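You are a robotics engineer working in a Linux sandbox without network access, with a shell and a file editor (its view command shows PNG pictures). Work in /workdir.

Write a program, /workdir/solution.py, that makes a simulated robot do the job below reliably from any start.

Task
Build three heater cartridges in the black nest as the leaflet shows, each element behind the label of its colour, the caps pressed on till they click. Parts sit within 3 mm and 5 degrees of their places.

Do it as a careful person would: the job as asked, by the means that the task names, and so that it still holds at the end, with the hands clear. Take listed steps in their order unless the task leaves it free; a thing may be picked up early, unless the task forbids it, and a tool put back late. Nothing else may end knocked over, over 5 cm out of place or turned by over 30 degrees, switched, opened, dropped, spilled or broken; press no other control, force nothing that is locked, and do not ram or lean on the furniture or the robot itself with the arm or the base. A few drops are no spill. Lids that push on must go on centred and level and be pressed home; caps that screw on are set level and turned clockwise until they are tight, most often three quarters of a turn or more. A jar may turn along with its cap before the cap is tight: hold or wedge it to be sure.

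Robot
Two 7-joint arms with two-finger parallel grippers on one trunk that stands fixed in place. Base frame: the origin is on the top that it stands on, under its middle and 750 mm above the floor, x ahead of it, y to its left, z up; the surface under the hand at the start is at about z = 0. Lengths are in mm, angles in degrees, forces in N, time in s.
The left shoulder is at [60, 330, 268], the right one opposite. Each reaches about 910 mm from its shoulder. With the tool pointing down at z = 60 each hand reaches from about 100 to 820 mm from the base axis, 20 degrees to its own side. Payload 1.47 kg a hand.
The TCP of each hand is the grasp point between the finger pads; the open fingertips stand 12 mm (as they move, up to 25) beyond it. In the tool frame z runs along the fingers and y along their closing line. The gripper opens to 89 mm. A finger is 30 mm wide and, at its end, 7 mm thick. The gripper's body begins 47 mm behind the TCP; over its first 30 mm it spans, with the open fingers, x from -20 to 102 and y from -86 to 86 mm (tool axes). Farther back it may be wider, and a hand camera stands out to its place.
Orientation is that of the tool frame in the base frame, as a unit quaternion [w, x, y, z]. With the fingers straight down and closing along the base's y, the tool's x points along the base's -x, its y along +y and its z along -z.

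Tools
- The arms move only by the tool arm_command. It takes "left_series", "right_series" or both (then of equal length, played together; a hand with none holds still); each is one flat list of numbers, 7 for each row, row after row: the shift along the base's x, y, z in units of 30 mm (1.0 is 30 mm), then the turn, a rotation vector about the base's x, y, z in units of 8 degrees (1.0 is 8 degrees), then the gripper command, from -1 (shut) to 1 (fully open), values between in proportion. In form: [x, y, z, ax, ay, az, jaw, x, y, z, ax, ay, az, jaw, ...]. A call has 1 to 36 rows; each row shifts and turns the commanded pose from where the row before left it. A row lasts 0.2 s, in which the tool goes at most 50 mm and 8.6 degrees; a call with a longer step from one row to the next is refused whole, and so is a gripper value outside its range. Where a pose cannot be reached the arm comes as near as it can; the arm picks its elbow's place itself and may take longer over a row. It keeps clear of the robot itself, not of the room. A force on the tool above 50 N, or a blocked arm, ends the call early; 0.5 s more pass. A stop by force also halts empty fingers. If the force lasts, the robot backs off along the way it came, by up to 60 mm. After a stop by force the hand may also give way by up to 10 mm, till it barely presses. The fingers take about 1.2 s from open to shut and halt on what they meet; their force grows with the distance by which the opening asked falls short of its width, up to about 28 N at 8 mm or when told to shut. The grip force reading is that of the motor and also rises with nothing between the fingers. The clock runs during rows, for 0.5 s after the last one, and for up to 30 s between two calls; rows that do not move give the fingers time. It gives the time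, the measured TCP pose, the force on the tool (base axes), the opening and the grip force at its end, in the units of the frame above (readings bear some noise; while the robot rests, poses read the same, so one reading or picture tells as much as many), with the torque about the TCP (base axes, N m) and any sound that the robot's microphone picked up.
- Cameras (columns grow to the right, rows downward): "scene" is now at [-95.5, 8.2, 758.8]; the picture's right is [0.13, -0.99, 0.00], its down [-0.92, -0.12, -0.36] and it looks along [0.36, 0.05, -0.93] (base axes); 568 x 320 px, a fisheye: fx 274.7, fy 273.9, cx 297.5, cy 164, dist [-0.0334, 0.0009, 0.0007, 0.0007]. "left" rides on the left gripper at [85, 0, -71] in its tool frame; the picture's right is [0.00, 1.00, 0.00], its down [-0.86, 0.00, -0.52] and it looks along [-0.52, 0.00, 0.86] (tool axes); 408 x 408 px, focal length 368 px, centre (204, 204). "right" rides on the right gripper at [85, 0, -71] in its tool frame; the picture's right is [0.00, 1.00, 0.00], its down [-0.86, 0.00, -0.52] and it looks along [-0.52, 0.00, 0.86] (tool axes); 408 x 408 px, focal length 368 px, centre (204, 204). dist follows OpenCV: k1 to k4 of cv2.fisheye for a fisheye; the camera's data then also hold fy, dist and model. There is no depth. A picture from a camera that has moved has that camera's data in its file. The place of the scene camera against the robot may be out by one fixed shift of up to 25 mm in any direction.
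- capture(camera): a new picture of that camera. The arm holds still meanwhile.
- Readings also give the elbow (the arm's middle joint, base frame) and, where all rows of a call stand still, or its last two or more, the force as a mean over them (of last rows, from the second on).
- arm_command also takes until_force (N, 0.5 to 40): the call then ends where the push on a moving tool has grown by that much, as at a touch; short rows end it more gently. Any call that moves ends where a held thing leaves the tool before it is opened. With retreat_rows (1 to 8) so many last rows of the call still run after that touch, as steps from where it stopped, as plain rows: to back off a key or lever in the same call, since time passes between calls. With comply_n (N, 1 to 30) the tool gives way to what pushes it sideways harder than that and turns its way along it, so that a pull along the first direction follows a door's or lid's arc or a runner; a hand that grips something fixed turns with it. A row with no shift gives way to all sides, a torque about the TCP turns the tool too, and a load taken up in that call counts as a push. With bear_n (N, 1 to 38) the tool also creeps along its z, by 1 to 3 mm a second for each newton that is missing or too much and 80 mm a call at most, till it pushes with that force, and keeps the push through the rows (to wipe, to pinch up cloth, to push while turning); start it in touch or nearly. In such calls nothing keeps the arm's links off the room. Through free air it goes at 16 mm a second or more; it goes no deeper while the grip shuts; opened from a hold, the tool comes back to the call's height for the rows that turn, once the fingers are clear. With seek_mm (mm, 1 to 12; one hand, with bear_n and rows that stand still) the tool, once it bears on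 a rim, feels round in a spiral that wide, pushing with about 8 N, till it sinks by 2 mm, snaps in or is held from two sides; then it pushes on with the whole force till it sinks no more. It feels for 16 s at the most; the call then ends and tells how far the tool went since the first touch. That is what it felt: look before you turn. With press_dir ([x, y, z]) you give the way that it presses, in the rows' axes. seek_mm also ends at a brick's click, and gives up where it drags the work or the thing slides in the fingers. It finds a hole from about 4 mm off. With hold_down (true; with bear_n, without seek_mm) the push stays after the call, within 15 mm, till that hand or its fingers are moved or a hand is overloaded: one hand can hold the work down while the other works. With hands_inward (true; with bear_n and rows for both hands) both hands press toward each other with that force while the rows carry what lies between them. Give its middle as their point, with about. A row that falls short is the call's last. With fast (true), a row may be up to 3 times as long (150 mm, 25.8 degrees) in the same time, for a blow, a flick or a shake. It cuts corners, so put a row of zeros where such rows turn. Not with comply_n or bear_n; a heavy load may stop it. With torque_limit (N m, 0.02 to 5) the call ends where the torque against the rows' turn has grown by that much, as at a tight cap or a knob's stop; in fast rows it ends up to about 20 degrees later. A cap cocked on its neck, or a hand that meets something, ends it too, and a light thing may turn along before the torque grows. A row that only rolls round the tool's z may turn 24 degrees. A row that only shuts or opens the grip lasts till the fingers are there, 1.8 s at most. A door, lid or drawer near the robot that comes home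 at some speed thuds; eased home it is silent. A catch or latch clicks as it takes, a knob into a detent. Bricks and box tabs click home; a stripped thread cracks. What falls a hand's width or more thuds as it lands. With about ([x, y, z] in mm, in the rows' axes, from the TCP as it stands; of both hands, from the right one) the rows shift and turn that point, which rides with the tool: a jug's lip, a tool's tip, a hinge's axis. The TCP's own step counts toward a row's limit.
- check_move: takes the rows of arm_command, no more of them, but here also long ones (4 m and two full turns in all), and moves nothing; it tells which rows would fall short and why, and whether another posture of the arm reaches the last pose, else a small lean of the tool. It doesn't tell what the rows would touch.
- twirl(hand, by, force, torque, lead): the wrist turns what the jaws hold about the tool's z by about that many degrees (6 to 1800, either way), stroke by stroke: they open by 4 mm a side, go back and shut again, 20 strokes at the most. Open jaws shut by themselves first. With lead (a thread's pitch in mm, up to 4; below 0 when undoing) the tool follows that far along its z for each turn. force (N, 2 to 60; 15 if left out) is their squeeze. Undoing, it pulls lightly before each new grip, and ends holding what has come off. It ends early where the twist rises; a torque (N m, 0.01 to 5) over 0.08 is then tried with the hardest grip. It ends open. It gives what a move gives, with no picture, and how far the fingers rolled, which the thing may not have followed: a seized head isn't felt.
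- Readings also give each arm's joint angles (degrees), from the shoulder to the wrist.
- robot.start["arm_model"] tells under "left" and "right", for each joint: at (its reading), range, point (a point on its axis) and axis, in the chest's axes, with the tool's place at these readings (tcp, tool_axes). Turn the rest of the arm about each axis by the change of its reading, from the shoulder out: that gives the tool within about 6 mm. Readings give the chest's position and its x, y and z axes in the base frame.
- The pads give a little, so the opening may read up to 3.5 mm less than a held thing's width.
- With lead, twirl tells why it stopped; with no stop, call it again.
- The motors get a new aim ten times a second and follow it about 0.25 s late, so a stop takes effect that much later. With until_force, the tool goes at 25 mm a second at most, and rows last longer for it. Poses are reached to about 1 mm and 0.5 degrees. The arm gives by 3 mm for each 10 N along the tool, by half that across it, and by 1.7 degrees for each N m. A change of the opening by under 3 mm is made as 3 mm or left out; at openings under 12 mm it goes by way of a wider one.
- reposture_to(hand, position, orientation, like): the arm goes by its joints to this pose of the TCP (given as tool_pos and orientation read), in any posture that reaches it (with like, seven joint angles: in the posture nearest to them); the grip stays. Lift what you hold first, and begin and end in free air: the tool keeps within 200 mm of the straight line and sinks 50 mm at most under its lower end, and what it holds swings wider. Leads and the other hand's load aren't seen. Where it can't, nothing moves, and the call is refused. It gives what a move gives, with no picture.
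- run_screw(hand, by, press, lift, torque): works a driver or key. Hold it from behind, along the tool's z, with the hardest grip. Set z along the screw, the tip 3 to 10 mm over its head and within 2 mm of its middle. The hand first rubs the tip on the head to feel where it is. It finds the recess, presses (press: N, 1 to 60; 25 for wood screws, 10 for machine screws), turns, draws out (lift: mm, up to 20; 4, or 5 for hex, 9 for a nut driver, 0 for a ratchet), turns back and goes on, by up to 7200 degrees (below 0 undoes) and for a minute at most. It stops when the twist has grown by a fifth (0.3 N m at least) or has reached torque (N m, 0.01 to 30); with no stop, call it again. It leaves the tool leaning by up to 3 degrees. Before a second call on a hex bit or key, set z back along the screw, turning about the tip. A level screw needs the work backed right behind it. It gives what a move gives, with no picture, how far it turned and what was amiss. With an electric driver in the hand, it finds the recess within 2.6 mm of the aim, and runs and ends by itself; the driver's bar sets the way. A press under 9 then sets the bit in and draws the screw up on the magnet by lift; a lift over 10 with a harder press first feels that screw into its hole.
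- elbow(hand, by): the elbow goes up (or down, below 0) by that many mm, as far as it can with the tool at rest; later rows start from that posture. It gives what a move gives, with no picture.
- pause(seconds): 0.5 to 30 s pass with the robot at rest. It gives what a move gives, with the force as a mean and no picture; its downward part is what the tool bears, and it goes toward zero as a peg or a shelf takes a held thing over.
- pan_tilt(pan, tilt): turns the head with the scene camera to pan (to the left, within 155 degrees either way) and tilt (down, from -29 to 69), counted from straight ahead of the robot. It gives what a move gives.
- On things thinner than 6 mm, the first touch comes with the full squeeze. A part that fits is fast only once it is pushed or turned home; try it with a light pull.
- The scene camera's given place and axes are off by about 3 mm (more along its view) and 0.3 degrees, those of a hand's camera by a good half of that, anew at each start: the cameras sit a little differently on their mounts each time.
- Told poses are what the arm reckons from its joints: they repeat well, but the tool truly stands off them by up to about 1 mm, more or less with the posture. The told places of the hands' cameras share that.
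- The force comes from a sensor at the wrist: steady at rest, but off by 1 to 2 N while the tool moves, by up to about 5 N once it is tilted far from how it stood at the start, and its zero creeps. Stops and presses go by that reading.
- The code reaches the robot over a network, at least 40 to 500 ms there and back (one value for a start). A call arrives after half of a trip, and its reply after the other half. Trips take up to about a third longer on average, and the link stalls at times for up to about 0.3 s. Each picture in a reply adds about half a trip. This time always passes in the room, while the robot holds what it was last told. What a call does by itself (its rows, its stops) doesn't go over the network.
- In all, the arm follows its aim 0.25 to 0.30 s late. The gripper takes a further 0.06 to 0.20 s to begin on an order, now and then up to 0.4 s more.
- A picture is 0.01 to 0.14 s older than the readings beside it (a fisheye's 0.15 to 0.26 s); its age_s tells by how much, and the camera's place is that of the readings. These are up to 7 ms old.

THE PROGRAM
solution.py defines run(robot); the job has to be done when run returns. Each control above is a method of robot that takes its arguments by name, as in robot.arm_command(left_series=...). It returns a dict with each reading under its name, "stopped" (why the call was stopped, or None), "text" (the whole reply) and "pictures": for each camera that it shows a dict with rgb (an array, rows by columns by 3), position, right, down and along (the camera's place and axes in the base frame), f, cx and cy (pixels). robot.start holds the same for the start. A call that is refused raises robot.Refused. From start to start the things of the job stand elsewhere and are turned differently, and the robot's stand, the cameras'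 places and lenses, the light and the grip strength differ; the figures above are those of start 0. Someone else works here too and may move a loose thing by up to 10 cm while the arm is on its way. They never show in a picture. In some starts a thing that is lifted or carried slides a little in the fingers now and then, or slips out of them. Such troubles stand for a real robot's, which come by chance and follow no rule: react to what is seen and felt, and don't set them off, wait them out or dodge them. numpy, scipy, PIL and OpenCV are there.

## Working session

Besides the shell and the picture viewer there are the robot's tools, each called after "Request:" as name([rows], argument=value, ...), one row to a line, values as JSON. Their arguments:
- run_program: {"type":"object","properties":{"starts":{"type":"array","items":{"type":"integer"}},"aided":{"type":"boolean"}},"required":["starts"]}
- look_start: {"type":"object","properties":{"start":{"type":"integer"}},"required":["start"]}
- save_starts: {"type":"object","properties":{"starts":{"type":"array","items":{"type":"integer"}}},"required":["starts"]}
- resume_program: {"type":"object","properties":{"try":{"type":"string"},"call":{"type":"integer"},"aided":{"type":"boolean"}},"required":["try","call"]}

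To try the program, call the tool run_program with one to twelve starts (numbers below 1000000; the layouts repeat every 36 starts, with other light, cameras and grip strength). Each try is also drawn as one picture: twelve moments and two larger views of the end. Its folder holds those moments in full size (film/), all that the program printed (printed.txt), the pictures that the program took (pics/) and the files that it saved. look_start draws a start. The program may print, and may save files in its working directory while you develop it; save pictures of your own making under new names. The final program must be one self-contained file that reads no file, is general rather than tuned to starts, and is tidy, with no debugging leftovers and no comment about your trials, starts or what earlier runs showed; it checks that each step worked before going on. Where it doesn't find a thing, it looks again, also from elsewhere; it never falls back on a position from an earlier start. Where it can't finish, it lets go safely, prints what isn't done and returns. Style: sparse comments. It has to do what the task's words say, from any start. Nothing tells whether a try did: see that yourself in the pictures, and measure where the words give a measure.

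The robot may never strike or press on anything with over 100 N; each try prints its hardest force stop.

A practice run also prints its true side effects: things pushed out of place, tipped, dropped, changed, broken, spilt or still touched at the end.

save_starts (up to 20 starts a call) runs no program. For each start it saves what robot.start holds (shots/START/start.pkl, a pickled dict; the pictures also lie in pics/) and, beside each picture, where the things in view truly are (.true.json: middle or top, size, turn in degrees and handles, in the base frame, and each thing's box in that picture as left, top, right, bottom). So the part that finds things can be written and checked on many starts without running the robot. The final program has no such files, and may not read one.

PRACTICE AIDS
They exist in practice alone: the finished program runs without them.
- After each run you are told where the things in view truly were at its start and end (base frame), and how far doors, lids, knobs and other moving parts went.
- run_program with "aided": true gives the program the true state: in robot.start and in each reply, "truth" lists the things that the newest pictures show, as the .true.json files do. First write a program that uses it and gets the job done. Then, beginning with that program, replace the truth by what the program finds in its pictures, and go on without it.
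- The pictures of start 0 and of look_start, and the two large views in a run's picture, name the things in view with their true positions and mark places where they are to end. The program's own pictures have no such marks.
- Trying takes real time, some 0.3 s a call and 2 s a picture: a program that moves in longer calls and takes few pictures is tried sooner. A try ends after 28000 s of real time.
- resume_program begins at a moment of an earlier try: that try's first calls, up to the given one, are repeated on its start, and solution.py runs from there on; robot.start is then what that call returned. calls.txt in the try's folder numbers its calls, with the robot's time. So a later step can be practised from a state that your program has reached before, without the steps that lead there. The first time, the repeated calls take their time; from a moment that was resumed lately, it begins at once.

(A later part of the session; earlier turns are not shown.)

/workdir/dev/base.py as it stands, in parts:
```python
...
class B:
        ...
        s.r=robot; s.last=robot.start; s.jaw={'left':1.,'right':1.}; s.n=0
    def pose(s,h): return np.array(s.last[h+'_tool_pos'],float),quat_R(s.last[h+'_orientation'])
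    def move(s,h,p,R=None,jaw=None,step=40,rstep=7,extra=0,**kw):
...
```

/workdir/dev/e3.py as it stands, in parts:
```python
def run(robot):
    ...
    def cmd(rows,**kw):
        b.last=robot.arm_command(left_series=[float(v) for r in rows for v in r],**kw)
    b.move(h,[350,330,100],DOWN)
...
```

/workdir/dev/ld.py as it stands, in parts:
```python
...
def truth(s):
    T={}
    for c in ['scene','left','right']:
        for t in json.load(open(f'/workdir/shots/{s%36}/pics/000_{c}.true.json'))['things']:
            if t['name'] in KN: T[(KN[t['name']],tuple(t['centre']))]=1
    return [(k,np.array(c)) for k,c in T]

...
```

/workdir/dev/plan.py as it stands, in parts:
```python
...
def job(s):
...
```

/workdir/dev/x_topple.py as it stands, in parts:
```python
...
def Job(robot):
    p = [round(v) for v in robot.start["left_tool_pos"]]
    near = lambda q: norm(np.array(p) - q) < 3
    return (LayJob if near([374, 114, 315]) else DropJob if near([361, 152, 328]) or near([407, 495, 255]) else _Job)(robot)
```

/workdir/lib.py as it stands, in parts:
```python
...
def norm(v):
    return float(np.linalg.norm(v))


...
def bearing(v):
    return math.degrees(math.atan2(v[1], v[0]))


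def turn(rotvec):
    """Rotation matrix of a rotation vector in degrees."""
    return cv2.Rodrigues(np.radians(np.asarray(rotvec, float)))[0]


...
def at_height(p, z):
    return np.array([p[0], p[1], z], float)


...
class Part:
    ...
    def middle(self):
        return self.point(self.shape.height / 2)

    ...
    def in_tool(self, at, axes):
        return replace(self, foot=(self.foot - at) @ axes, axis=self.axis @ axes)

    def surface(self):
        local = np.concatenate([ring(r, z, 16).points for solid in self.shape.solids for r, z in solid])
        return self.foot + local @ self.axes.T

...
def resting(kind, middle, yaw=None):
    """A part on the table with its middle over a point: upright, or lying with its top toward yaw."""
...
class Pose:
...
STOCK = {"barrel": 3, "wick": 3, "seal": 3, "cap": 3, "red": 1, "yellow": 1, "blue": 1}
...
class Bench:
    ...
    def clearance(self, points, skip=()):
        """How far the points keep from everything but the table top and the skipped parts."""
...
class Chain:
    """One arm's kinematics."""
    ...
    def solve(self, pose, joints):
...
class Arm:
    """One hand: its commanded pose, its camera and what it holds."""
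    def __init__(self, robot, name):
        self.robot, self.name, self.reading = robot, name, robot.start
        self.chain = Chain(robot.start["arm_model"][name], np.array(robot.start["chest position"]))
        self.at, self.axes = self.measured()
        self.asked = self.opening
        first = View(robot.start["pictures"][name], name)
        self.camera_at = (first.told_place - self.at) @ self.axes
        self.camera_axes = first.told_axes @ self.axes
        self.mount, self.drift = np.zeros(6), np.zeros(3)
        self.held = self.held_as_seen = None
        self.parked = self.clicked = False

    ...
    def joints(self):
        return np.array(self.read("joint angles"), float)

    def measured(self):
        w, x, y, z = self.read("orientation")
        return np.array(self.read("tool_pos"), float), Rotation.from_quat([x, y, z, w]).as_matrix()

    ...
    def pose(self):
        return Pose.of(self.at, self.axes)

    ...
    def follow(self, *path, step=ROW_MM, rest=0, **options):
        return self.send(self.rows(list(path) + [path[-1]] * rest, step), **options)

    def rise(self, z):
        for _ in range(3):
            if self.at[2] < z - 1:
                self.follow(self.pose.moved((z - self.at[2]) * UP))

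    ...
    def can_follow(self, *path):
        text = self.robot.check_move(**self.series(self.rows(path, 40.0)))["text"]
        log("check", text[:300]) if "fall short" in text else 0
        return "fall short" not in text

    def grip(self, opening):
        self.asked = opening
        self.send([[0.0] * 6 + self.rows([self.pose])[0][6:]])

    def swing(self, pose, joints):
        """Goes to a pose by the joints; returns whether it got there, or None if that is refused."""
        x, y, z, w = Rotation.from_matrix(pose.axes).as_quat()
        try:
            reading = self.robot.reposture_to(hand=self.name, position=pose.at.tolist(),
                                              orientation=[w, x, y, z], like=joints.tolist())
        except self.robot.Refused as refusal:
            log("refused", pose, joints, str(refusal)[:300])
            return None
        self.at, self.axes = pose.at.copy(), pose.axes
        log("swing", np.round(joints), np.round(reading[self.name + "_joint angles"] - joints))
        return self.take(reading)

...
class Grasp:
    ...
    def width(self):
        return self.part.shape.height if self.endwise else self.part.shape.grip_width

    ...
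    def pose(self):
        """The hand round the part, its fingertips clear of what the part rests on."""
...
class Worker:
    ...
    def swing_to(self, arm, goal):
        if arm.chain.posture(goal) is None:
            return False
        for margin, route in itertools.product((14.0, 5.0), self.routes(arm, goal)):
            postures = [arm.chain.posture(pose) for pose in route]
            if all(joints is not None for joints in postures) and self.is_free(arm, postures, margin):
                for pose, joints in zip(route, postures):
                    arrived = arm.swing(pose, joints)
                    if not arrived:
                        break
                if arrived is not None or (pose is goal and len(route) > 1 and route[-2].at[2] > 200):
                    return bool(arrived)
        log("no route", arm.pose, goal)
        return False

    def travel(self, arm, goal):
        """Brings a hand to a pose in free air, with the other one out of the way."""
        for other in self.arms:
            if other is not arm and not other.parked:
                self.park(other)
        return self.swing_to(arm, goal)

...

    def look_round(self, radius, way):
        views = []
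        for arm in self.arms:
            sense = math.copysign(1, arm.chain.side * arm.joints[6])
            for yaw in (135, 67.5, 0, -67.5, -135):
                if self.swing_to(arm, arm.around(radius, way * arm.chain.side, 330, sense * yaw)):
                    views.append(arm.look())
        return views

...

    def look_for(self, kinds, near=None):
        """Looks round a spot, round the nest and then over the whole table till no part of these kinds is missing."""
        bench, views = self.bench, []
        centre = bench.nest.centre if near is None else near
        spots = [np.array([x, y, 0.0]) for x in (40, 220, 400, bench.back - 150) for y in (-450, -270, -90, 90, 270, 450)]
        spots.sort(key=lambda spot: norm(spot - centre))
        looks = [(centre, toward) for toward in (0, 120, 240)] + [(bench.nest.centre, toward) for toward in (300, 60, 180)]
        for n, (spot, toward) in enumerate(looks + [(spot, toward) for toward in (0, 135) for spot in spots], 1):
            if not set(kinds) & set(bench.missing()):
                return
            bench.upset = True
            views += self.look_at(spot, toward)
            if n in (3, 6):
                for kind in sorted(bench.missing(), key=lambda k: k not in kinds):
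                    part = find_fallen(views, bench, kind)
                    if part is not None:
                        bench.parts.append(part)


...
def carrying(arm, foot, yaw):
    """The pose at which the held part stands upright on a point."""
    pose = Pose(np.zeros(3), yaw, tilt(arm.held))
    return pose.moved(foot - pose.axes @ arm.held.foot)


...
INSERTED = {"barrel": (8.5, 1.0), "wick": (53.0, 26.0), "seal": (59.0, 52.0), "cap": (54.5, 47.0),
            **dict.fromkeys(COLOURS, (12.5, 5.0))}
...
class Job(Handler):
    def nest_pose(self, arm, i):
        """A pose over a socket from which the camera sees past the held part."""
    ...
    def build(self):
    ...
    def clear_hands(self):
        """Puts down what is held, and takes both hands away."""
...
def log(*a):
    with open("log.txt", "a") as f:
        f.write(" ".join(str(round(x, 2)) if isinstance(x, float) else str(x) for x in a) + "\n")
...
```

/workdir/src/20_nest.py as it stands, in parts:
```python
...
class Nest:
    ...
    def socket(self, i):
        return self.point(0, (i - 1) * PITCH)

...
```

```bash
cd /workdir; cat src/30_parts.py src/35_hand.py
```

```text
# ---------------------------------------------------------------- the parts

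@dataclass(frozen=True)
class Shape:
    solids: tuple     # convex pieces, each a tuple of (radius, height) circles
    marks: tuple      # (radius, height) circles that show on the top face
    radius: float
    height: float
    grip_width: float
    mouth: int = 0    # which end of a cup is open: 1 for the top, -1 for the foot


def chamfered(radius, low, high, edge):
    return (radius - edge, low), (radius, low + edge), (radius, high - edge), (radius - edge, high)


ELEMENT = Shape((chamfered(12.0, 0, 4, 0.7), chamfered(4.0, 4, 66, 0.9)), (), 12.0, 66.0, 8.0)
SHAPES = {
    "barrel": Shape((chamfered(16.0, 0, 52, 0.8),), ((13.4, 51.6),), 16.0, 52.0, 32.0, 1),
    "wick": Shape((chamfered(12.4, 0, 40, 0.8),), ((4.5, 39.2),), 12.4, 40.0, 24.8),
    "seal": Shape((chamfered(12.4, 0, 8, 0.6),), ((4.4, 7.3),), 12.4, 8.0, 24.8),
    "cap": Shape((chamfered(19.4, 0, 16, 0.1),), ((4.6, 16.0), (19.3, 16.0)), 19.4, 16.0, 38.8, -1),
    "red": ELEMENT, "yellow": ELEMENT, "blue": ELEMENT}


@dataclass(eq=False)
class Part:
    kind: str
    foot: np.ndarray
    axis: np.ndarray
    score: float = 0.0
    squash: np.ndarray = 0.0   # strain of a soft part in a grip, as a matrix

    @property
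    def shape(self):
        return SHAPES[self.kind]

    def point(self, height):
        return self.foot + height * self.axis

    @property
    def middle(self):
        return self.point(self.shape.height / 2)

    @property
    def top(self):
        return self.point(self.shape.height)

    @property
    def stance(self):
        return "upright" if self.axis[2] > 0.98 else "inverted" if self.axis[2] < -0.98 else "lying"

    @property
    def axes(self):
        x = unit(np.cross(self.axis, [0, 1, 0] if abs(self.axis[1]) < 0.9 else [1, 0, 0]))
        return (np.eye(3) - self.squash) @ np.column_stack([x, np.cross(self.axis, x), self.axis])

    def moved(self, shift, rotvec=(0, 0, 0)):
        axis = turn(rotvec) @ self.axis
        return replace(self, foot=self.middle + shift - axis * self.shape.height / 2, axis=axis)

    def flipped(self):
        return replace(self, foot=self.top, axis=-self.axis)

    def from_tool(self, at, axes):
        return replace(self, foot=at + axes @ self.foot, axis=axes @ self.axis)

    def in_tool(self, at, axes):
        return replace(self, foot=(self.foot - at) @ axes, axis=self.axis @ axes)

    def surface(self):
        local = np.concatenate([ring(r, z, 16).points for solid in self.shape.solids for r, z in solid])
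        return self.foot + local @ self.axes.T

    def pieces(self):
        return np.split(self.surface(), len(self.shape.solids))

    def hulls(self, view, count=48):
        """For each convex piece, the corners of its silhouette: in the part's axes, and as pixels."""
        result = []
        for solid in self.shape.solids:
            local = np.concatenate([ring(r, z, count).points for r, z in solid])
            pixels = view.project(self.foot + local @ self.axes.T)
            order = cv2.convexHull(pixels.astype(np.float32), returnPoints=False).ravel()
            result.append((local[order], pixels[order].astype(np.float32)))
        return result

    def outline(self, view, lowest=-1.0):
        hulls, parts = self.hulls(view), []
        for k, (local, pixels) in enumerate(hulls):
            ends = np.roll(local, -1, 0)
            length = np.linalg.norm(np.roll(pixels, -1, 0) - pixels, axis=1)
            way = np.concatenate([[0], np.cumsum(length)])
            s = np.linspace(0, way[-1], int(np.clip(way[-1] / 2.5, 24, 140)), endpoint=False)
            i = np.searchsorted(way, s, side="right") - 1
            points = local[i] + (ends - local)[i] * ((s - way[i]) / length[i])[:, None]
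            at = view.project(self.foot + points @ self.axes.T)
            keep = points[:, 2] > lowest
            for _, other in hulls[:k] + hulls[k + 1:]:
                keep &= np.array([cv2.pointPolygonTest(other, (float(u), float(v)), True) < -1.5 for u, v in at])
            parts.append(Outline(points, unit(ends - local)[i], np.ones(len(i))).only(keep))
        if unit(view.place - self.top) @ self.axis > 0.25:
            parts += [ring(r, z, int(np.clip(2 * r * view.scale(self.top), 12, 60))) for r, z in self.shape.marks]
        return Outline.join(parts)

    def silhouette(self, view, corner, size):
        mask = np.zeros(size, np.uint8)
        for _, pixels in self.hulls(view, 16):
            cv2.fillConvexPoly(mask, np.round((pixels - corner) * 16).astype(np.int32), 1, shift=4)
        return mask > 0


def resting(kind, middle, yaw=None):
    """A part on the table with its middle over a point: upright, or lying with its top toward yaw."""
    shape = SHAPES[kind]
    axis, z = UP, shape.height / 2
    if yaw is not None:
        axis = unit(heading(yaw) - UP * (shape.radius - shape.grip_width / 2) / (shape.height - 4))
        z = shape.radius + axis[2] * (shape.height / 2 - 4)
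    return Part(kind, at_height(middle, z) - axis * shape.height / 2, axis)


def refine(views, part, shifts, turns=(), search=0.0, lowest=-1.0):
    """Lays a part's outline on the pictures' edges.

    shifts and turns list the directions in which it is free, each scaled by how far it may be off.
    """
    def outline(view):
        own = part.outline(view, lowest)
        return Outline(part.foot + own.points @ part.axes.T - part.middle, own.runs @ part.axes.T, own.swell)

    if search:
        first, grid = outline(views[0]), shift_grid(search, max(0.7, 1.1 / views[0].scale(part.top)), *unit(shifts))
        part = part.moved(best_shift(views[0], part.middle + first.points, first.runs, grid))
    outlines = [outline(view) for view in views]
    free = block_diag(np.reshape(shifts, (-1, 3)), np.reshape(turns, (-1, 3)))

    def model(x):
        change = x[1:] @ free
        r = turn(change[3:])
        return [(view, part.middle + change[:3] + o.points @ r.T, o.runs @ r.T, 0.15 * x[0] * o.swell)
                for view, o in zip(views, outlines)]

    x, share = fit_edges(model, np.zeros(1 + len(free)), np.full(1 + len(free), 3.0), (3.5, 2.5, 1.5))
    return replace(part.moved(*np.split(x[1:] @ free, 2)), score=share)


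LEVEL = ((3.0, 0.0, 0.0), (0.0, 3.0, 0.0))


def refine_resting(view, part, search=0.0):
    return refine([view], part, LEVEL, [8 * UP] if part.stance == "lying" else [], search)


def shows_end(view, part):
    return abs(unit(view.place - part.middle) @ part.axis) > 0.3 and view.scale(part.middle) > 0.8


def as_before(view, part, earlier):
    """Keeps the way in which a part was thought to point, unless the picture tells it."""
    told = part.kind in COLOURS or (part.shape.mouth and shows_end(view, part))
    return part.flipped() if not told and part.kind == earlier.kind and part.axis @ earlier.axis < -0.7 else part


def right_way_round(view, part):
    """Flips a barrel or cap if need be: an open end is darker inside than on its rim."""
    shape, facing = part.shape, unit(view.place - part.middle) @ part.axis
    if not shape.mouth or not shows_end(view, part):
        return part
    rings = [ring(shape.radius - inset, shape.height * (facing > 0), 36).points for inset in (1.5, 5.5)]
    rim, inside = (view.sample(view.project(part.foot + points @ part.axes.T)).mean(-1) + 5 for points in rings)
    is_open = np.median(rim / inside) > 1.2
    log("mouth", part.kind, part.stance, round(facing, 2), round(float(np.median(rim / inside)), 2))
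    return part if is_open == (facing * shape.mouth > 0) else part.flipped()


def colour_match(view, part, inside):
    """How well the pixels of a blob suit a kind of part (0 to 1)."""
    t = view.tints
    shares = {c: float(np.mean(t[c][inside])) for c in COLOURS}
    if part.kind in COLOURS:
        return min(shares[part.kind] / 0.3, 1.0)
    if max(shares.values()) > 0.15:
        return 0.0
    light = t["light"][inside]
    lit = (light > np.percentile(light, 35)) & (light <= max(np.percentile(light, 50), 235))
    cream = float(np.median((t["gb"] - t["gr"])[inside][lit])) if lit.any() else 0.0
    bright = np.percentile(light, 85) / np.median(t["light"][t["table"]])
    warm = float(np.clip((cream - 0.04) / 0.1, 0, 1))
    match = 0.6 + 0.4 * (warm if part.kind == "wick" else 1 - warm)
    if part.kind == "cap":
        return match * float(np.interp(bright, [0.6, 0.9, 2.4, 3.2], [0.3, 1, 1, 0.7]))
    return match * float(np.interp(bright, [1.0, 1.7], [0.3, 1]))


def read_blob(view, inside, hidden, toppled):
    """The part that best explains a blob, given as arrays of rows and columns."""
    pixels = np.column_stack(inside[::-1]).astype(float)
    corner = pixels.min(0) - 40
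    size = tuple((pixels.max(0) - corner + 41).astype(int)[::-1])
    blob = np.zeros(size, bool)
    blob[tuple((pixels - corner).astype(int).T[::-1])] = True
    left, top = corner.astype(int) + 40
    shown = ~np.pad(hidden, 40, constant_values=True)[top:top + size[0], left:left + size[1]]

    def overlap(part):
        mask = part.silhouette(view, corner, size)
        return np.sum(mask & blob) / (np.sum((mask & shown) | blob) + 0.3 * np.sum(mask & ~shown))

    def centred(part):
        for _ in range(3):
            rows, columns = np.nonzero(part.silhouette(view, corner, size) & shown)
            if len(rows):
                here, there = view.on_plane([corner + [columns.mean(), rows.mean()], pixels.mean(0)], part.middle[2])
                part = part.moved(there - here)
        return part

    guesses = []
    for kind, shape in SHAPES.items():
        spot = view.on_plane(pixels.mean(0), shape.height / 3)
        match = colour_match(view, resting(kind, spot), inside)
        if match < 0.35:
            continue
        parts = [(centred(resting(kind, spot)), 1.0)]
        if toppled:
            prior = 0.93 if shape.height > shape.radius else 0.75
            parts += [(centred(resting(kind, spot, yaw)), prior) for yaw in range(0, 360 if kind in COLOURS else 180, 12)]
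        guesses += sorted(((overlap(p), match * prior, p) for p, prior in parts), key=lambda g: -g[0])[:3]
    best = None
    for fit, match, part in sorted(guesses, key=lambda g: -g[0] * g[1])[:4]:
        if fit > 0.45:
            part = refine_resting(view, part)
            part.score = match * overlap(part) * (0.35 + 0.65 * part.score)
            best = part if best is None or part.score > best.score else best
    return right_way_round(view, best) if toppled and best is not None else best


def on_table(p):
    return -200 < p[0] < 720 and abs(p[1]) < 560


def detect(view, hidden, toppled=False):
    """The loose parts that stand out against the table in one picture, outside the hidden mask."""
    labels, _ = ndimage.label(ndimage.binary_opening(~view.tints["table"] & ~hidden, np.ones((2, 2))), np.ones((3, 3)))
    found = []
    for k, box in enumerate(ndimage.find_objects(labels)):
        rows, columns = np.nonzero(ndimage.binary_fill_holes(labels[box] == k + 1))
        inside = (rows + box[0].start, columns + box[1].start)
        pixels = np.column_stack(inside[::-1])
        spot = view.on_plane(pixels.mean(0), 15.0)
        area = len(pixels) / view.scale(spot) ** 2
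        if len(pixels) > 20 and 200 < area < 4500 and on_table(spot) and view.shows(pixels).all():
            part = read_blob(view, inside, hidden, toppled)
            if part is not None and part.score > 0.35:
                found.append(part)
    return found


# ---------------------------------------------------------------- the hand's shape

FULL_OPENING = 89.0
FINGER = ((0.0, 7.5), (32.0, 13.0), (55.0, 36.0), (72.0, 42.0))   # distance from the tip, thickness


def tip_depth(opening):
    """How far the fingertips stand beyond the TCP; they move on a linkage."""
    return math.sqrt(55.0 ** 2 - ((opening - 17.0) / 2) ** 2) - 29.8


def finger_points(opening, side):
    return np.array([[x, side * (opening / 2 + share * np.interp(back, *zip(*FINGER))), tip_depth(opening) - back]
                     for back in range(0, 73, 8) for x in (-15, -7.5, 0, 7.5, 15) for share in (0, 0.5, 1)])


def hand_points(opening):
    """Points on the fingers, the gripper's body, its camera and the wrist, in the tool's axes."""
    body = [[x, y, -47] for x in range(-20, 21, 10) for y in range(-50, 51, 10)]
    camera = [[x, y, z] for x in range(30, 103, 12) for y in range(-24, 25, 12) for z in (-47, -77)]
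    wrist = [ring(48, z, 20).points for z in range(-77, -300, -20)]
    return np.concatenate([finger_points(opening, 1), finger_points(opening, -1), body, camera, *wrist])


def tool_axes(yaw, lean=0.0):
    """Fingers down, camera on the side that yaw points to; lean tips the wrist to that side."""
    x, y = heading(yaw), heading(yaw - 90)
    return turn(-lean * y) @ np.column_stack([x, y, -UP])


@dataclass
class Pose:
    at: np.ndarray
    yaw: float
    lean: float = 0.0

    @staticmethod
    def of(at, axes):
        yaw = bearing(axes[:, 1]) + 90
        return Pose(np.array(at), yaw, math.degrees(math.atan2(-axes[:, 2] @ heading(yaw), -axes[2, 2])))

    @property
    def axes(self):
        return tool_axes(self.yaw, self.lean)

    def moved(self, shift):
        return replace(self, at=self.at + shift)
```

```bash
cd /workdir; cat src/37_bench.py src/38_fallen.py; cat dev/plan.py dev/dbg.py mk.sh
```

```text
# ---------------------------------------------------------------- what is on the table

CELL, CORNER, CELLS = 5.0, np.array([-200.0, -700.0]), (193, 281)
LOW, TALL, SLOPE = 102.0, 285.0, 0.45   # above a carton's height there is only the leaflet, which leans back
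WALL_Y, BACK_X = -525.0, 600.0   # till the side and back walls have been seen
POST = ((0, 0, 56, 0, 62), (-5, 0, 36, 0, 900), (40, 0, 34, 125, 168))
BASE_KEEP_OUT = 73.0
STOCK = {"barrel": 3, "wick": 3, "seal": 3, "cap": 3, "red": 1, "yellow": 1, "blue": 1}


def painted(view, things, margin=2):
    """A mask of convex things, each given by its points."""
    mask = np.zeros(view.size[::-1], np.uint8)
    for points in things:
        points = points[(points - view.place) @ view.axes[2] > 15]
        if len(points) > 2:
            pixels = np.clip(view.project(points), -20000, 20000).astype(np.float32)
            cv2.fillConvexPoly(mask, np.round(cv2.convexHull(pixels)).astype(np.int32), 1)
    return ndimage.binary_dilation(mask, iterations=margin)


def drum(x, y, radius, low, high):
    return np.concatenate([ring(radius, z, 20, (x, y)).points for z in np.linspace(low, high, 2 + int(abs(high - low) / 40))])


def behind_hand(view):
    """Where the fingers and what they hold show in a hand camera's picture."""
    things = [finger_points(view.opening, side) for side in (1, -1)] + (view.held.pieces() if view.held else [])
    return painted(view, [view.tool_at + points @ view.tool_axes.T for points in things], 5)


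class Bench:
    """The nest, the loose parts and the tall things, as far as they have been seen."""

    def __init__(self, shoulders):
        self.shoulders, self.nest, self.wall, self.back = shoulders, None, WALL_Y, BACK_X
        self.parts, self.built = [], [[], [], []]
        self.upset = False   # whether parts may have fallen
        self.cells = np.dstack([np.moveaxis(np.indices(CELLS), 0, -1) * CELL + CORNER, np.zeros(CELLS)])
        self.bare = np.zeros(CELLS, bool)
        self.room = 380.0 - self.cells[..., 0]

    def robot_drums(self):
        """Upright cylinders (x, y, radius, low, high) for the post and the arms' bases."""
        return list(POST) + [(*s[:2], r, 0, z) for s in self.shoulders for r, z in ((63, 12), (48, 150))]

    def stack_drums(self):
        layers = ((17, 0, RIM + 0.5), (5.5, RIM, STEM_TIP + 1), (17, 0, RIM), (13, RIM, 63), (20.4, 50, 67.5))
        return [(*self.nest.socket(i)[:2], *layer) for i in range(3) for layer in layers[:len(self.built[i])]]

    def drums(self, skip=()):
        drums = list(POST) + [(*s[:2], BASE_KEEP_OUT, 0, 150) for s in self.shoulders] + self.stack_drums()
        if self.nest is not None:
            drums += self.nest.ears()
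        for part in self.parts:
            if all(norm(part.middle - other.middle) > 1 for other in skip):
                radius, height = part.shape.radius, part.shape.height
                if part.stance == "lying":
                    drums += [(x, y, radius, 0, z + radius) for x, y, z in map(part.point, np.linspace(4, height - 4, 4))]
                else:
                    drums.append((*part.foot[:2], radius, 0, part.middle[2] + height / 2))
        return np.array(drums, float)

    def clearance(self, points, skip=()):
        """How far the points keep from everything but the table top and the skipped parts."""
        def distance(out, over):
            return (np.hypot(np.maximum(out, 0), np.maximum(over, 0)) + np.minimum(np.maximum(out, over), 0)).min()

        x, y, radius, low, high = self.drums(skip).T
        z = points[:, 2]
        near = distance(np.hypot(points[:, :1] - x, points[:, 1:2] - y) - radius,
                        np.maximum(z[:, None] - high, np.where(low > 0, low, -99) - z[:, None]))
        if self.nest is not None:
            near = min(near, distance(self.nest.beside(points) - 1, z - NEST_TOP))
        spots = points[:, :2] - np.outer(SLOPE * z * (z > LOW), (1, 0))
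        room = ndimage.map_coordinates(self.room, ((spots - CORNER) / CELL).T, order=1, mode="nearest")
        tall = np.maximum(room - 12, z - TALL).min()
        return float(min(near, tall, points[:, 1].min() - self.wall, self.back - points[:, 0].max()))

    def room_at(self, points, pose, skip=()):
        return self.clearance(pose.at + points @ pose.axes.T, skip)

    def hidden(self, view):
        """Where the fingers, the robot and what stands in the nest show in a picture."""
        things = [drum(x, y, radius + 2, low, min(high + 1, view.place[2] - 30)) for x, y, radius, low, high in self.robot_drums()]
        return painted(view, things + [drum(*stack) for stack in self.stack_drums()]) | behind_hand(view)

    def known(self, view):
        return painted(view, [piece for part in self.parts for piece in part.pieces()], 3)

    def wanted(self, kind):
        return STOCK[kind] - sum(stack.count(kind) for stack in self.built)

    def loose(self, kind):
        sure = [p for p in self.parts if p.kind == kind and p.score > 0.42]
        return sorted(sure, key=lambda p: -p.score)[:self.wanted(kind)]

    def missing(self):
        return [kind for kind in STOCK if len(self.loose(kind)) < self.wanted(kind)]

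    def near(self, point, reach):
        return sorted((p for p in self.parts if norm((p.middle - point)[:2]) < reach), key=lambda p: norm(p.middle - point))

    def forget(self, point, reach):
        self.parts = [p for p in self.parts if norm((p.middle - point)[:2]) >= reach]

    def observe(self, view):
        """Brings the parts and the map of bare table up to date."""
        table = view.tints["table"].astype(np.float32)

        def green(points):
            pixels = view.project(points)
            return view.sample(pixels, table) * view.shows(pixels) * ((points - view.place) @ view.axes[2] > 20)

        self.bare |= green(self.cells) > 0.9
        self.parts = [p for p in self.parts if np.mean(green(p.middle + shift_grid(7, 3.5))) < 0.85]
        hidden = self.hidden(view) | painted(view, self.nest.pieces())
        self.enter(view, detect(view, hidden, self.upset))
        if self.upset and self.missing():
            # parts that touch one another show one by one
            self.enter(view, detect(view, hidden | self.known(view), True))
        self.map_tall_things()

    def enter(self, view, parts):
        for part in parts:
            part.score *= float(np.interp(view.scale(part.middle), [0.5, 1.0, 1.6], [0.7, 0.9, 1.0]))
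            rivals = [p for p in self.parts if norm((p.middle - part.middle)[:2]) < 0.8 * (p.shape.radius + part.shape.radius)]
            # one picture cannot tell what lies by the nest from what lies on it
            doubtful = self.upset and self.nest.beside(part.middle) < 45 and part.score < 0.68 and not any(
                p.kind == part.kind and norm(p.middle - part.middle) < 6 and abs(p.axis @ part.axis) > 0.99 for p in rivals)
            if not doubtful and not self.on_fixture(part) and all(p.score < part.score + 0.05 for p in rivals):
                part = as_before(view, part, rivals[0]) if rivals else part
                self.parts = [p for p in self.parts if p not in rivals] + [part]

    def on_fixture(self, part):
        return self.nest.beside(part.middle) < 0 or any(
            low == 0 and norm(part.middle[:2] - (x, y)) < radius + 2 for x, y, radius, low, _ in self.robot_drums() + self.nest.ears())

    def map_tall_things(self):
        """Wide patches that never showed bare table are taken to be tall: the leaflet, a carton, a wall."""
        x, y = self.cells[..., 0], self.cells[..., 1]
        if self.bare.sum() > 5000:
            self.wall = min(y[0, self.bare.sum(0) > 20].min(), -500.0)
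            self.back = max(x[self.bare.sum(1) > 20, 0].max(), self.nest.centre[0] + 250)
        unseen = ~self.bare & ((x > self.nest.centre[0] + 70) | (np.abs(y) > 500))
        unseen = ndimage.binary_opening(np.pad(unseen, 6, mode="edge"), np.ones((11, 11)))[6:-6, 6:-6]
        self.room = CELL * (ndimage.distance_transform_edt(~unseen) - ndimage.distance_transform_edt(unseen))


# ---------------------------------------------------------------- parts that have fallen on or against the nest

VOXEL = 2.0


def evidence(view, bench, kind):
    """For each pixel, how far it speaks for (up to 1) or against (down to -1) a part that is not yet known."""
    nest, t = bench.nest, view.tints
    hidden, block = bench.hidden(view) | bench.known(view), painted(view, nest.pieces())
    coloured = t["red"] | t["yellow"] | t["blue"]
    labels = {c: painted(view, [nest.label(i)]) for i, c in enumerate(nest.colours)}
    printed = np.any([ndimage.binary_dilation(t[c], iterations=3) & area for c, area in labels.items()], axis=0)
    covered = np.any([ndimage.binary_erosion(area, iterations=4) for area in labels.values()], axis=0) & ~printed
    dark = block & ~coloured & ~covered & (t["light"] < 1.5 * np.percentile(t["light"][block], 35))
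    shown = ndimage.binary_fill_holes(~t["table"] & ~dark & ~printed & ~hidden)
    votes = np.where(shown, 0.6 if kind in COLOURS else 1.0 * ~coloured, np.where(dark | printed, -0.3, -1.0)) * ~hidden
    if kind in COLOURS:
        votes[t[kind]] = ~labels[kind][t[kind]]
    return ndimage.gaussian_filter(votes, 1.0)


class Volume:
    """What pictures from several sides say about a kind of part in the space round the nest."""

    def __init__(self, views, bench, kind):
        self.kind, self.corner = kind, at_height(bench.nest.centre - (130, 190, 0), -VOXEL)
        self.voxels = self.corner + VOXEL * np.moveaxis(np.indices((125, 190, 60)), 0, -1)
        votes = count = 0
        for view in views:
            pixels = view.project(self.voxels)
            behind = (self.voxels[..., 2] < NEST_TOP) & (bench.nest.beside(view.on_plane(pixels, NEST_TOP)) < 0)
            shown = view.shows(pixels) & ~behind
            votes, count = votes + shown * view.sample(pixels, evidence(view, bench, kind)), count + shown
        self.votes = np.where(self.voxels[..., 2] < 0, -1, votes / np.maximum(count, 3))
        self.density = ndimage.gaussian_filter(np.maximum(self.votes, 0) ** 2, 2.5) * (bench.nest.beside(self.voxels) < 55)
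        shape = SHAPES[kind]
        self.inner = np.concatenate([ring(solid[1][0] - 1.5, z - shape.height / 2, 6).points for solid in shape.solids
                                     for z in np.linspace(solid[0][1] + 1.5, solid[-1][1] - 1.5, 2 + int(solid[-1][1] / 15))])

    def support(self, part, shifts=0.0):
        points = (part.middle + shifts)[..., None, :] + self.inner @ part.axes.T
        return ndimage.map_coordinates(self.votes, ((points - self.corner) / VOXEL).T, order=1, cval=-1).mean(0)

    def guesses(self):
        """For the thickest spot that is left, the best supported part at each slope of its axis."""
        apart = np.linalg.norm(self.voxels - self.voxels.reshape(-1, 3)[self.density.argmax()], axis=-1)
        middles = self.voxels[::2, ::2, ::2][apart[::2, ::2, ::2] < SHAPES[self.kind].height / 2 + 10]
        self.density[apart < 40] = 0
        for slope in np.radians(np.arange(-90 if self.kind in COLOURS else 0, 91, 15)):
            parts = [Part(self.kind, np.zeros(3), math.cos(slope) * heading(yaw) + math.sin(slope) * UP)
                     for yaw in np.linspace(0, 360, 1 + int(24 * math.cos(slope)), endpoint=False)]
            parts = [p.moved(middles[self.support(p, middles - p.middle).argmax()] - p.middle) for p in parts]
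            yield max(parts, key=self.support)

    def climb(self, part):
        def moved(x):
            return part.moved(x[:3], 2 * x[3:] @ part.axes.T[:2])

        return moved(minimize(lambda x: -self.support(moved(x)), np.zeros(5), method="Nelder-Mead",
                              options={"initial_simplex": 3 * np.eye(6, 5), "maxfev": 150}).x)


def settled(part):
    """Sets a part that nearly stands straight, or nearly touches the table or the nest's top, just so."""
    if part.stance != "lying":
        axis = np.sign(part.axis[2]) * UP
        part = replace(part, foot=part.middle - axis * part.shape.height / 2, axis=axis)
    lowest = part.surface()[:, 2].min()
    return part.moved(UP * next((z - lowest for z in (0.0, NEST_TOP) if abs(z - lowest) < 3), 0.0))


def find_fallen(views, bench, kind):
    """A part in any attitude on or by the nest, from pictures taken from several sides; or None."""
    views = [view.without(behind_hand(view)) for view in views if view.shows(view.project(bench.nest.centre))]
    if len(views) < 3:
        return None
    volume, found = Volume(views, bench, kind), []
    for guess in [*volume.guesses(), *volume.guesses()]:
        for part in (guess, volume.climb(guess)) if volume.support(guess) > 0.1 else ():
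            for _ in range(2):
                part = refine(views, part, 3 * np.eye(3), 8 * part.axes.T[:2])
            if volume.support(part) > 0.15 and part.score > 0.5:
                found.append(part)
    log("fallen", kind, len(views), sorted([(round(float(volume.support(p)), 2), round(p.score, 2), p.middle.round().tolist(), round(float(p.axis[2]), 2)) for p in found], key=lambda f: -f[0] * f[1] ** 2)[:1])
    if not found:
        return None
    part = settled(max(found, key=lambda p: volume.support(p) * p.score ** 2))
    if part.axis[2] < 0 and kind not in COLOURS:
        part = part.flipped()
    seeing = [view for view in views if view.shows(view.project([part.middle]))[0]] or views
    return right_way_round(max(seeing, key=lambda view: abs(unit(view.place - part.middle) @ part.axis)), part)


# offline: can every part of every layout be grasped, with the true leaflet and carton as tall things
from ld import *
import pickle,time
from scipy import ndimage
from multiprocessing import Pool
class R: pass
W=[759,690,546,702,651,645,603,645,645,546,630,705,540,633,636,606,558,702,750,645,651,606,735,657,699,696,726,609,624,591,705,549,555,546,636,585]
def job(s):
    r=R(); r.start=pickle.load(open(f'/workdir/shots/{s}/start.pkl','rb'))
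    j=lib.Job(r); b=j.bench
    b.wall=-W[s]+8; b.back=715
    for x in j.arms: x.chain.wall=b.wall
    b.nest=lib.find_nest([load(f'/workdir/shots/{s}/pics/000_scene.png')]); j.nests={'left':b.nest,'right':b.nest}
    un=b.cells[...,0]>715
    for t in [t for c in ('scene','left','right') for t in json.load(open(f'/workdir/shots/{s}/pics/000_{c}.true.json'))['things'] if t['name'][:5] in('leafl','stock')]:
        a=np.radians(t['yaw']); Rm=np.array([[np.cos(a),np.sin(a)],[-np.sin(a),np.cos(a)]])
        un|=(np.abs((b.cells[...,:2]-t['centre'][:2])@Rm.T)<np.array(t['size'][:2])/2).all(-1)
    b.room=5*(ndimage.distance_transform_edt(~un)-ndimage.distance_transform_edt(un))
    b.parts=[lib.resting(k,c) for k,c in truth(s)]
    return j
def one(s):
    j=job(s); b=j.bench; bad=[];t=time.time()
    for p in b.parts:
        G=j.best_grasp([p])
        if G is None: bad.append((p.kind,p.foot[:2].round().tolist(),None))
        elif G.room<6 or (G.lean>0 and p.foot[0]>330): bad.append((p.kind,p.foot[:2].round().tolist(),G.arm.name,G.lean,round(G.room)))
    return s,len(b.parts),round(time.time()-t),bad
if __name__=='__main__':
    lib.log=lambda *a:0
    for r in Pool(2).imap(one,list(map(int,sys.argv[1:])) or range(36)):
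        if r[3]: print(*r,flush=True)


import pickle, time as _time, traceback
np.set_printoptions(suppress=True, linewidth=250, precision=2)
_LOG = []
_N = [0]
_T0 = _time.time()
def log(*a):
    with open("log.txt", "a") as f:
        f.write(" ".join(str(round(x, 2)) if isinstance(x, float) else str(x) for x in a) + "\n")
def extra(reading):
    lines = [l for l in reading["text"].split("\n") if not l.startswith(("t:", "left_", "right_", "chest", "head", "left joints", "right joints"))]
    return " | ".join(l[:150].replace("the force on the tool changed by as much as was asked; the commanded pose now lies on the row's line, as far along as the", "TOUCH") for l in lines)
def keep(view):
    _N[0] += 1
    log("PIC", _N[0], view.camera)
    h = view.held
    with open("views.pkl", "ab") as f:
        pickle.dump(dict(n=_N[0], place=view.told_place, mount=(view.place, view.axes), drift=view.drift, read_pose=view.read_pose, tool_at=view.tool_at, tool_axes=view.tool_axes, opening=view.opening,
                         held=None if h is None else (h.kind, h.foot.copy(), h.axis.copy())), f)
_run = run
def run(robot):
    try:
        _run(robot)
    except Exception:
        log(traceback.format_exc()); print(traceback.format_exc()[-700:])
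    log("real", _time.time() - _T0)
cd /workdir && cat src/*.py dev/dbg.py > solution.py && cp solution.py lib.py && python3 -c "import lib"
```

```bash
cd /workdir; cat dev/ld.py; cat src/20_nest.py; ls runs | tr '\n' ' '; cd dev; time python3 plan.py
```

```text
import sys,json,glob,cv2,numpy as np
sys.path.insert(0,'/workdir')
np.set_printoptions(suppress=True,linewidth=200,precision=2)
import lib
def load(f):
    d=json.load(open(f.replace('.png','.json'))); d['rgb']=cv2.imread(f)[...,::-1].copy()
    v=lib.View(d,f.split('_')[-1][:-4]); v.file=f; return v
def draw(v,pts_list,s=2,crop=None):
    im=cv2.resize(v.rgb[...,::-1].astype(np.uint8),None,fx=s,fy=s,interpolation=cv2.INTER_CUBIC)
    for P,c in zip(pts_list,[(0,255,0),(255,0,255),(0,255,255),(255,255,0)]*20):
        for u in v.project(P): 
            x,y=((u+.5)*s-.5).round().astype(int)
            if 0<=x<im.shape[1]-1 and 0<=y<im.shape[0]-1: im[y:y+2,x:x+2]=c
    if crop is not None:
        c,h=crop; x,y=(np.clip(v.project(c),h,v.size-h)*s).astype(int); im=im[y-h*s:y+h*s,x-h*s:x+h*s]
    return im
def sheet(ims,cols,f='/workdir/v/a.png'):
    h=max(i.shape[0] for i in ims);w=max(i.shape[1] for i in ims); rows=(len(ims)+cols-1)//cols
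    o=np.zeros((rows*h,cols*w,3),np.uint8)
    for k,i in enumerate(ims): r,c=divmod(k,cols);o[r*h:r*h+i.shape[0],c*w:c*w+i.shape[1]]=i
    cv2.imwrite(f,o)
KN={'cartridge barrel':'barrel','wick tube':'wick','silicone seal':'seal','end cap':'cap','red heater element':'red','yellow heater element':'yellow','blue heater element':'blue'}
def truth(s):
    T={}
    for c in ['scene','left','right']:
        for t in json.load(open(f'/workdir/shots/{s%36}/pics/000_{c}.true.json'))['things']:
            if t['name'] in KN: T[(KN[t['name']],tuple(t['centre']))]=1
    return [(k,np.array(c)) for k,c in T]

CAM_AT=np.array([85.,0,-71]); CAM_AX=np.array([[0,1,0],[-.857,0,-.515],[-.515,0,.857]])
def hand(v,opening=88.7):
    if v.camera!='scene':
        v.tool_axes=v.told_axes.T@CAM_AX; v.tool_at=v.told_place-v.tool_axes@CAM_AT; v.opening=opening
    return v

import pickle
def run_views(d):
    fs=[f for f in sorted(glob.glob(f'{d}/pics/*.png'),key=lambda f:int(f.split('/')[-1].split('_')[0])) if not f.split('/')[-1].startswith('000') and 'scene' not in f]
    M=[]
    with open(f'{d}/views.pkl','rb') as f:
        while True:
            try: M.append(pickle.load(f))
            except EOFError: break
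    V=[]
    for m in M:
        while True:
            f=fs.pop(0); p=json.load(open(f.replace('.png','.json')))['position']
            if np.linalg.norm(np.array(p)-m['place'])<.5: break
        v=load(f); v.place,v.axes=m['mount']; v.tool_at,v.tool_axes,v.opening=m['tool_at'],m['tool_axes'],m['opening']
        v.held=None if m['held'] is None else lib.Part(*m['held']); v.n=m['n']; v.drift=m.get('drift',np.zeros(3)); v.read_pose=m.get('read_pose'); V.append(v)
    return V
# ---------------------------------------------------------------- the nest

NEST_TOP, PITCH, SOCKET_R = 24.0, 62.0, 16.5
NEST_FRONT, NEST_BACK, NEST_HALF = -39.85, 27.7, 94.7
LABEL_X, LABEL_HALF = -30.0, (7.2, 23.2)
FLOOR, RIM, STEM_TIP = 6.0, 58.0, 76.0   # heights of a socket's floor, a barrel's rim, an element's tip


@dataclass
class Nest:
    centre: np.ndarray
    yaw: float
    colours: tuple

    def point(self, x, y, z=0.0):
        """Nest coordinates (from the middle socket's rim; labels at -x) to the base frame."""
        x, y, z = (np.asarray(v, float)[..., None] for v in (x, y, z))
        return self.centre + x * heading(self.yaw) + y * heading(self.yaw + 90) + z * UP

    def socket(self, i):
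        return self.point(0, (i - 1) * PITCH)

    def box(self, xs, ys, zs):
        return self.point(*np.reshape(np.meshgrid(xs, ys, zs), (3, -1)))

    def pieces(self):
        return [self.box((NEST_FRONT - 2, NEST_BACK + 2), (-NEST_HALF - 2, NEST_HALF + 2), (1, -NEST_TOP)),
                self.box((-23, 11), (-123, 123), (-17, -NEST_TOP))]

    def label(self, i):
        return self.box(LABEL_X + LABEL_HALF[0] * np.array([-1, 1]), (i - 1) * PITCH + LABEL_HALF[1] * np.array([-1, 1]), 0)

    def ears(self):
        return [(*self.point(-6, y)[:2], radius, 0, high) for y in (-108, 108) for radius, high in ((18, 6), (5, 9))]

    def beside(self, points):
        """How far points lie outside the block, seen from above; below zero over it."""
        local = (points - self.point((NEST_FRONT + NEST_BACK) / 2, 0)) @ turn([0, 0, self.yaw])
        out = np.abs(local[..., :2]) - ((NEST_BACK - NEST_FRONT) / 2, NEST_HALF)
        return np.linalg.norm(np.maximum(out, 0), axis=-1) + np.minimum(out.max(-1), 0)


def nest_likeness(view, nest):
    def share(mask, x, y, z=0.0):
        pixels = view.project(nest.point(*np.meshgrid(x, y), z))
        return float(np.mean(view.sample(pixels, mask.astype(np.float32)) * view.shows(pixels)))

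    t = view.tints
    labels = [share(t[c], LABEL_X + np.arange(-5, 6, 2.5), (i - 1) * PITCH + np.arange(-20, 21, 4))
              for i, c in enumerate(nest.colours)]
    along = np.arange(-85, 86, 10)
    body = share(~t["table"] & (t["light"] < 130), np.arange(-15, 24, 6), along)
    around = share(t["table"], [-70, 60], along, -NEST_TOP)
    return min(np.mean(labels) / 0.7, 1) * body * min(around / 0.7, 1)


def find_nest(views):
    """Looks for three coloured labels in a row on a dark block."""
    best, best_score = None, 0.5
    for view in views:
        spots = []
        for colour in COLOURS:
            mask = cv2.morphologyEx(view.tints[colour].astype(np.uint8), cv2.MORPH_CLOSE, np.ones((3, 3)))
            _, _, stats, centres = cv2.connectedComponentsWithStats(mask)
            places = view.on_plane(centres[1:], NEST_TOP)
            spots.append([(colour, p) for p, area in zip(places, stats[1:, 4])
                          if 80 < area / view.scale(p) ** 2 < 1200 and norm(p) < 700])
        for trio in itertools.product(*spots):
            for a, b, c in itertools.permutations(trio):
                if abs(norm(c[1] - a[1]) - 2 * PITCH) > 16 or norm((a[1] + c[1]) / 2 - b[1]) > 12:
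                    continue
                yaw = bearing(c[1] - a[1]) - 90
                nest = Nest((a[1] + b[1] + c[1]) / 3 - LABEL_X * heading(yaw), yaw, (a[0], b[0], c[0]))
                score = nest_likeness(view, nest) * (0.8 if view.camera == "scene" else 1)
                if score > best_score:
                    best, best_score = nest, score
    return best


def nest_outline():
    parts = [rectangle(NEST_FRONT, NEST_BACK, -NEST_HALF, NEST_HALF, 0.0, 5.0)]
    for y in (-PITCH, 0.0, PITCH):
        parts.append(ring(SOCKET_R, 0.0, 36, (0.0, y)))
        parts.append(rectangle(LABEL_X - LABEL_HALF[0], LABEL_X + LABEL_HALF[0],
                               y - LABEL_HALF[1], y + LABEL_HALF[1], 0.5, 3.0))
    return Outline.join(parts)


def calibrate(views, nest):
    """Finds a hand camera's mounting error and the nest from pictures at several wrist angles."""
    outline = nest_outline()
    axes = turn([0, 0, nest.yaw])
    spread = np.array([3, 3, 3, 0.3, 0.3, 0.3, 20, 20, 0.02, 0.02, 3])

    def model(x):
        r = turn(x[8:11]) @ axes
        points = nest.centre + [x[6], x[7], 0] + outline.points @ r.T
        return [(view.correct(x[:6]), points, outline.runs @ r.T, 0.0) for view in views]

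    seen = [view.project(points + best_shift(view, points, runs, shift_grid(16, 1)))[::9]
            for view, points, runs, _ in model(np.zeros(11))]

    def misses(x):
        return np.concatenate([0.1 * (m[0].project(m[1][::9]) - s).ravel() for m, s in zip(model(x), seen)] + [x / spread])

    x, share = fit_edges(model, least_squares(misses, np.zeros(11)).x, spread, (5, 4, 3, 2, 1.5))
    return x[:6], Nest(nest.centre + [x[6], x[7], 0], nest.yaw + x[10], nest.colours), share


002_start1 004_start0 005_start0 006_start0 007_start0 008_start16 009_start11 009_start12 009_start14 009_start16 010_start0 010_start14 010_start2 010_start6 011_start0 011_start28 011_start33 011_start7 012_start0 013_start0 014_start12 014_start28 014_start33 015_start0 016_start0 016_start12 016_start14 016_start16 016_start2 016_start29 016_start31 016_start32 016_start33 016_start7 017_start0 017_start2 017_start39 017_start40 017_start41 017_start44 017_start45 017_start46 017_start49 017_start51 017_start53 017_start7 018_start0 018_start18 018_start19 018_start2 018_start20 018_start21 018_start22 018_start23 018_start24 018_start25 018_start26 018_start7 019_start1 019_start11 019_start16 019_start27 019_start28 019_start3 019_start30 019_start33 019_start34 019_start35 019_start6 019_start7 020_start1 020_start11 020_start16 020_start28 020_start3 020_start33 020_start34 020_start35 020_start6 020_start7 10 14 10 [('wick', [67.0, -83.0], 'right', 0, 6)]
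14 15 7 [('barrel', [585.0, 247.0], 'left', 15, 15)]
16 12 6 [('seal', [72.0, 37.0], 'right', 24, 5)]
20 15 13 [('wick', [244.0, 82.0], 'left', 0, 6)]
32 13 15 [('wick', [348.0, 85.0], 'left', 0, 5), ('seal', [564.0, -198.0], 'right', 12, 15)]
34 15 10 [('wick', [354.0, 36.0], 'left', 0, 4)]
real	2m30.203s
user	4m55.974s
sys	0m0.403s
```

```bash
cd /workdir; cat > dev/dry.py <<'EOF'
# kinematics-only dry run of the whole job
from plan import *
import re,ast,types,copy
from scipy.spatial.transform import Rotation
class Fake:
    class Refused(Exception): pass
    def __init__(s,start):
        s.start=start; s.state={k:v for k,v in start.items() if k.startswith(('left_','right_'))}; s.t=0; s.width={'left':0,'right':0}; s.notes=[]; s.mingap=999
        s.chain={h:lib.Chain(start['arm_model'][h],np.array(start['chest position'])) for h in lib.HANDS}
    def reply(s,stopped=None): return dict(s.state,stopped=stopped,text='',t=s.t)
    def put(s,h,at,axes,j):
        x,y,z,w=Rotation.from_matrix(axes).as_quat()
        s.state[h+'_tool_pos']=list(at); s.state[h+'_orientation']=[w,x,y,z]; s.state[h+'_joint angles']=list(j)
    def walk(s,kw,do):
        h='left' if 'left_series' in kw else 'right'; rows=np.reshape(kw[h+'_series'],(-1,7))
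        w,x,y,z=s.state[h+'_orientation']; axes=Rotation.from_quat([x,y,z,w]).as_matrix(); at=np.array(s.state[h+'_tool_pos']); j=np.array(s.state[h+'_joint angles'])
        for r in rows:
            at=at+30*r[:3]; axes=lib.turn(8*r[3:6])@axes
            j2=s.chain[h].solve(types.SimpleNamespace(at=at,axes=axes),j)
            if j2 is None:
                if do: s.notes.append(('unreachable',h,at.round().tolist(),j.round().tolist()))
                return False
            j=j2
            if do:
                s.put(h,at,axes,j); s.t+=.2; s.state[h+'_opening']=max((r[6]+1)/2*89,s.width[h])
        return True
    def arm_command(s,**kw): return s.reply(None if s.walk(kw,True) else 'short')
    def check_move(s,**kw): return dict(text='' if s.walk(kw,False) else 'fall short')
    def reposture_to(s,hand,position,orientation,like):
        w,x,y,z=orientation; s.put(hand,position,Rotation.from_quat([x,y,z,w]).as_matrix(),like); s.t+=4; return s.reply()
def full_parts(s):
    P=[(k,np.array(c[:2])) for k,c in truth(s)]
    for f in sorted(glob.glob('/workdir/runs/*/log.txt'))[::-1]:
        if int(f.split('start')[1].split('/')[0])%36==s:
            for l in open(f):
                if l.startswith('parts ['):
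                    L=ast.literal_eval(l[6:l.index(' MISSING')])
                    for k,c,sc in L:
                        if sc>.6 and all(np.linalg.norm(np.array(c)-q)>20 for _,q in P) and sum(a==k for a,_ in P)<lib.STOCK[k]: P.append((k,np.array(c)))
    return P
class Dry(lib.Job):
    def confirm(s,view,part): return part
    def close_on(s,g):
        a=g.arm; s.robot.width[a.name]=g.width-1; a.grip(g.width-8); a.held=g.part.in_tool(*a.measured()); return True
    def has_slid(s,a,v): return False
    def let_go(s,a): s.robot.width[a.name]=0; super().let_go(a)
    def insert(s,arm,i):
        if not any(s.travel(arm,p) for p in s.nest_pose(arm,i)[:4]): s.robot.notes.append(('no way to nest',arm.name,arm.held.kind,arm.at.round().tolist())); return False
        arm.follow(lib.carrying(arm,lib.at_height(s.bench.nest.socket(i),lib.INSERTED[arm.held.kind][1]+3),arm.pose.yaw)); s.let_go(arm); return True
    def is_seated(s,*a): return True
    def look_for(s,kinds,near=None): s.robot.notes.append(('look_for',kinds))
    def pick(s,g):
        ok=super().pick(g)
        if not ok: s.robot.notes.append(('pick failed',g.part.kind,g.part.middle.round().tolist(),g.arm.name,round(g.yaw),g.lean))
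        return ok
    def survey(s):
        for a in s.arms: a.asked=89; a.rise(380)
        b=s.bench; keep=(b.wall,b.back,b.room,b.parts,b.nest); b.wall,b.back,b.room,b.parts,b.nest=lib.WALL_Y,lib.BACK_X,380-b.cells[...,0],[],None
        for a in s.arms: a.chain.wall=b.wall
        n=len(s.look_round(290,-14))
        if n<10: s.robot.notes.append(('look_round',n))
        b.wall,b.back,b.room,b.parts,b.nest=keep
        for a in s.arms: a.chain.wall=b.wall
        for arm in s.arms[::-1]:
            way=lib.bearing(b.nest.centre-arm.chain.shoulder); sense=np.sign(arm.chain.side*arm.joints[6])
            n=sum(s.travel(arm,lib.Pose(lib.at_height(b.nest.centre,z),way+sense*yaw)) for z,yaw in ((250,120),(135,120),(135,0),(135,-120)))
            if n<4: s.robot.notes.append(('calibrate',arm.name,n))
lib.Arm.look=lambda s:None
def dry(a):
    s,seed=a; rng=np.random.default_rng(seed*100+s); t=time.time()
    j0=job(s); r=Fake(j0.robot.start); j=Dry(r); j.bench=b=j0.bench; j.nests=j0.nests
    b.back=b.nest.centre[0]+425
    b.parts=[lib.resting(k,np.r_[c+(rng.uniform(-4,4,2) if seed else 0),0]) for k,c in full_parts(s)]
    for k in lib.STOCK:
        while sum(p.kind==k for p in b.parts)<lib.STOCK[k]:
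            c=np.array([rng.uniform(0,450),rng.uniform(-350,350),5.]); p=lib.resting(k,c)
            if b.clearance(p.surface())>25: b.parts.append(p)
    for p in b.parts: p.score=.9
    lib.log=lambda *x:(r.notes.append(('no route',x[1].at.round().tolist(),x[2].at.round().tolist(),round(x[2].yaw),x[2].lean)) if x[0]=='no route' else r.notes.append(x) if x[0] in('TROUBLE',) else 0) or (print(*x) if V and x[0] not in lib.HANDS else 0)
    try: j.build(); j.clear_hands()
    except lib.Trouble as e: r.notes.insert(0,('TROUBLE',str(e)))
    return s,seed,round(time.time()-t),round(r.t),r.notes
V=False
if __name__=='__main__':
    seed=int(sys.argv[1]); S=list(map(int,sys.argv[2:])) or range(36)
    if len(S)==1: V=True; print(*dry((S[0],seed))); sys.exit()
    for r in Pool(2).imap(dry,[(s,seed) for s in S]):
        print(*r[:4],len(r[4]),str(r[4][:4])[:420],flush=True)
EOF
cd dev; python3 - <<'EOF'
from dry import *
print([(s,len(full_parts(s))) for s in range(36)])
EOF
time timeout 500 python3 dry.py 0 11 33 28 7
```

```text
11 0 23 387 0 []Traceback (most recent call last):
  File "<stdin>", line 2, in <module>
  File "/workdir/dev/dry.py", line 37, in full_parts
    L=ast.literal_eval(l[6:l.index(' MISSING')])
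                           ~~~~~~~^^^^^^^^^^^^
ValueError: substring not found
multiprocessing.pool.RemoteTraceback: 
"""
Traceback (most recent call last):
  File "/workdir/dev/dry.py", line 73, in dry
    b.parts=[lib.resting(k,np.r_[c+(rng.uniform(-4,4,2) if seed else 0),0]) for k,c in full_parts(s)]
                                                                                       ~~~~~~~~~~^^^
  File "/workdir/dev/dry.py", line 37, in full_parts
    L=ast.literal_eval(l[6:l.index(' MISSING')])
                           ~~~~~~~^^^^^^^^^^^^
ValueError: substring not found
"""

The above exception was the direct cause of the following exception:

Traceback (most recent call last):
  File "/workdir/dev/dry.py", line 87, in <module>
    for r in Pool(2).imap(dry,[(s,seed) for s in S]):
             ~~~~~~~~~~~~^^^^^^^^^^^^^^^^^^^^^^^^^^^
ValueError: substring not found

real	0m23.565s
user	0m46.050s
sys	0m0.142s
```

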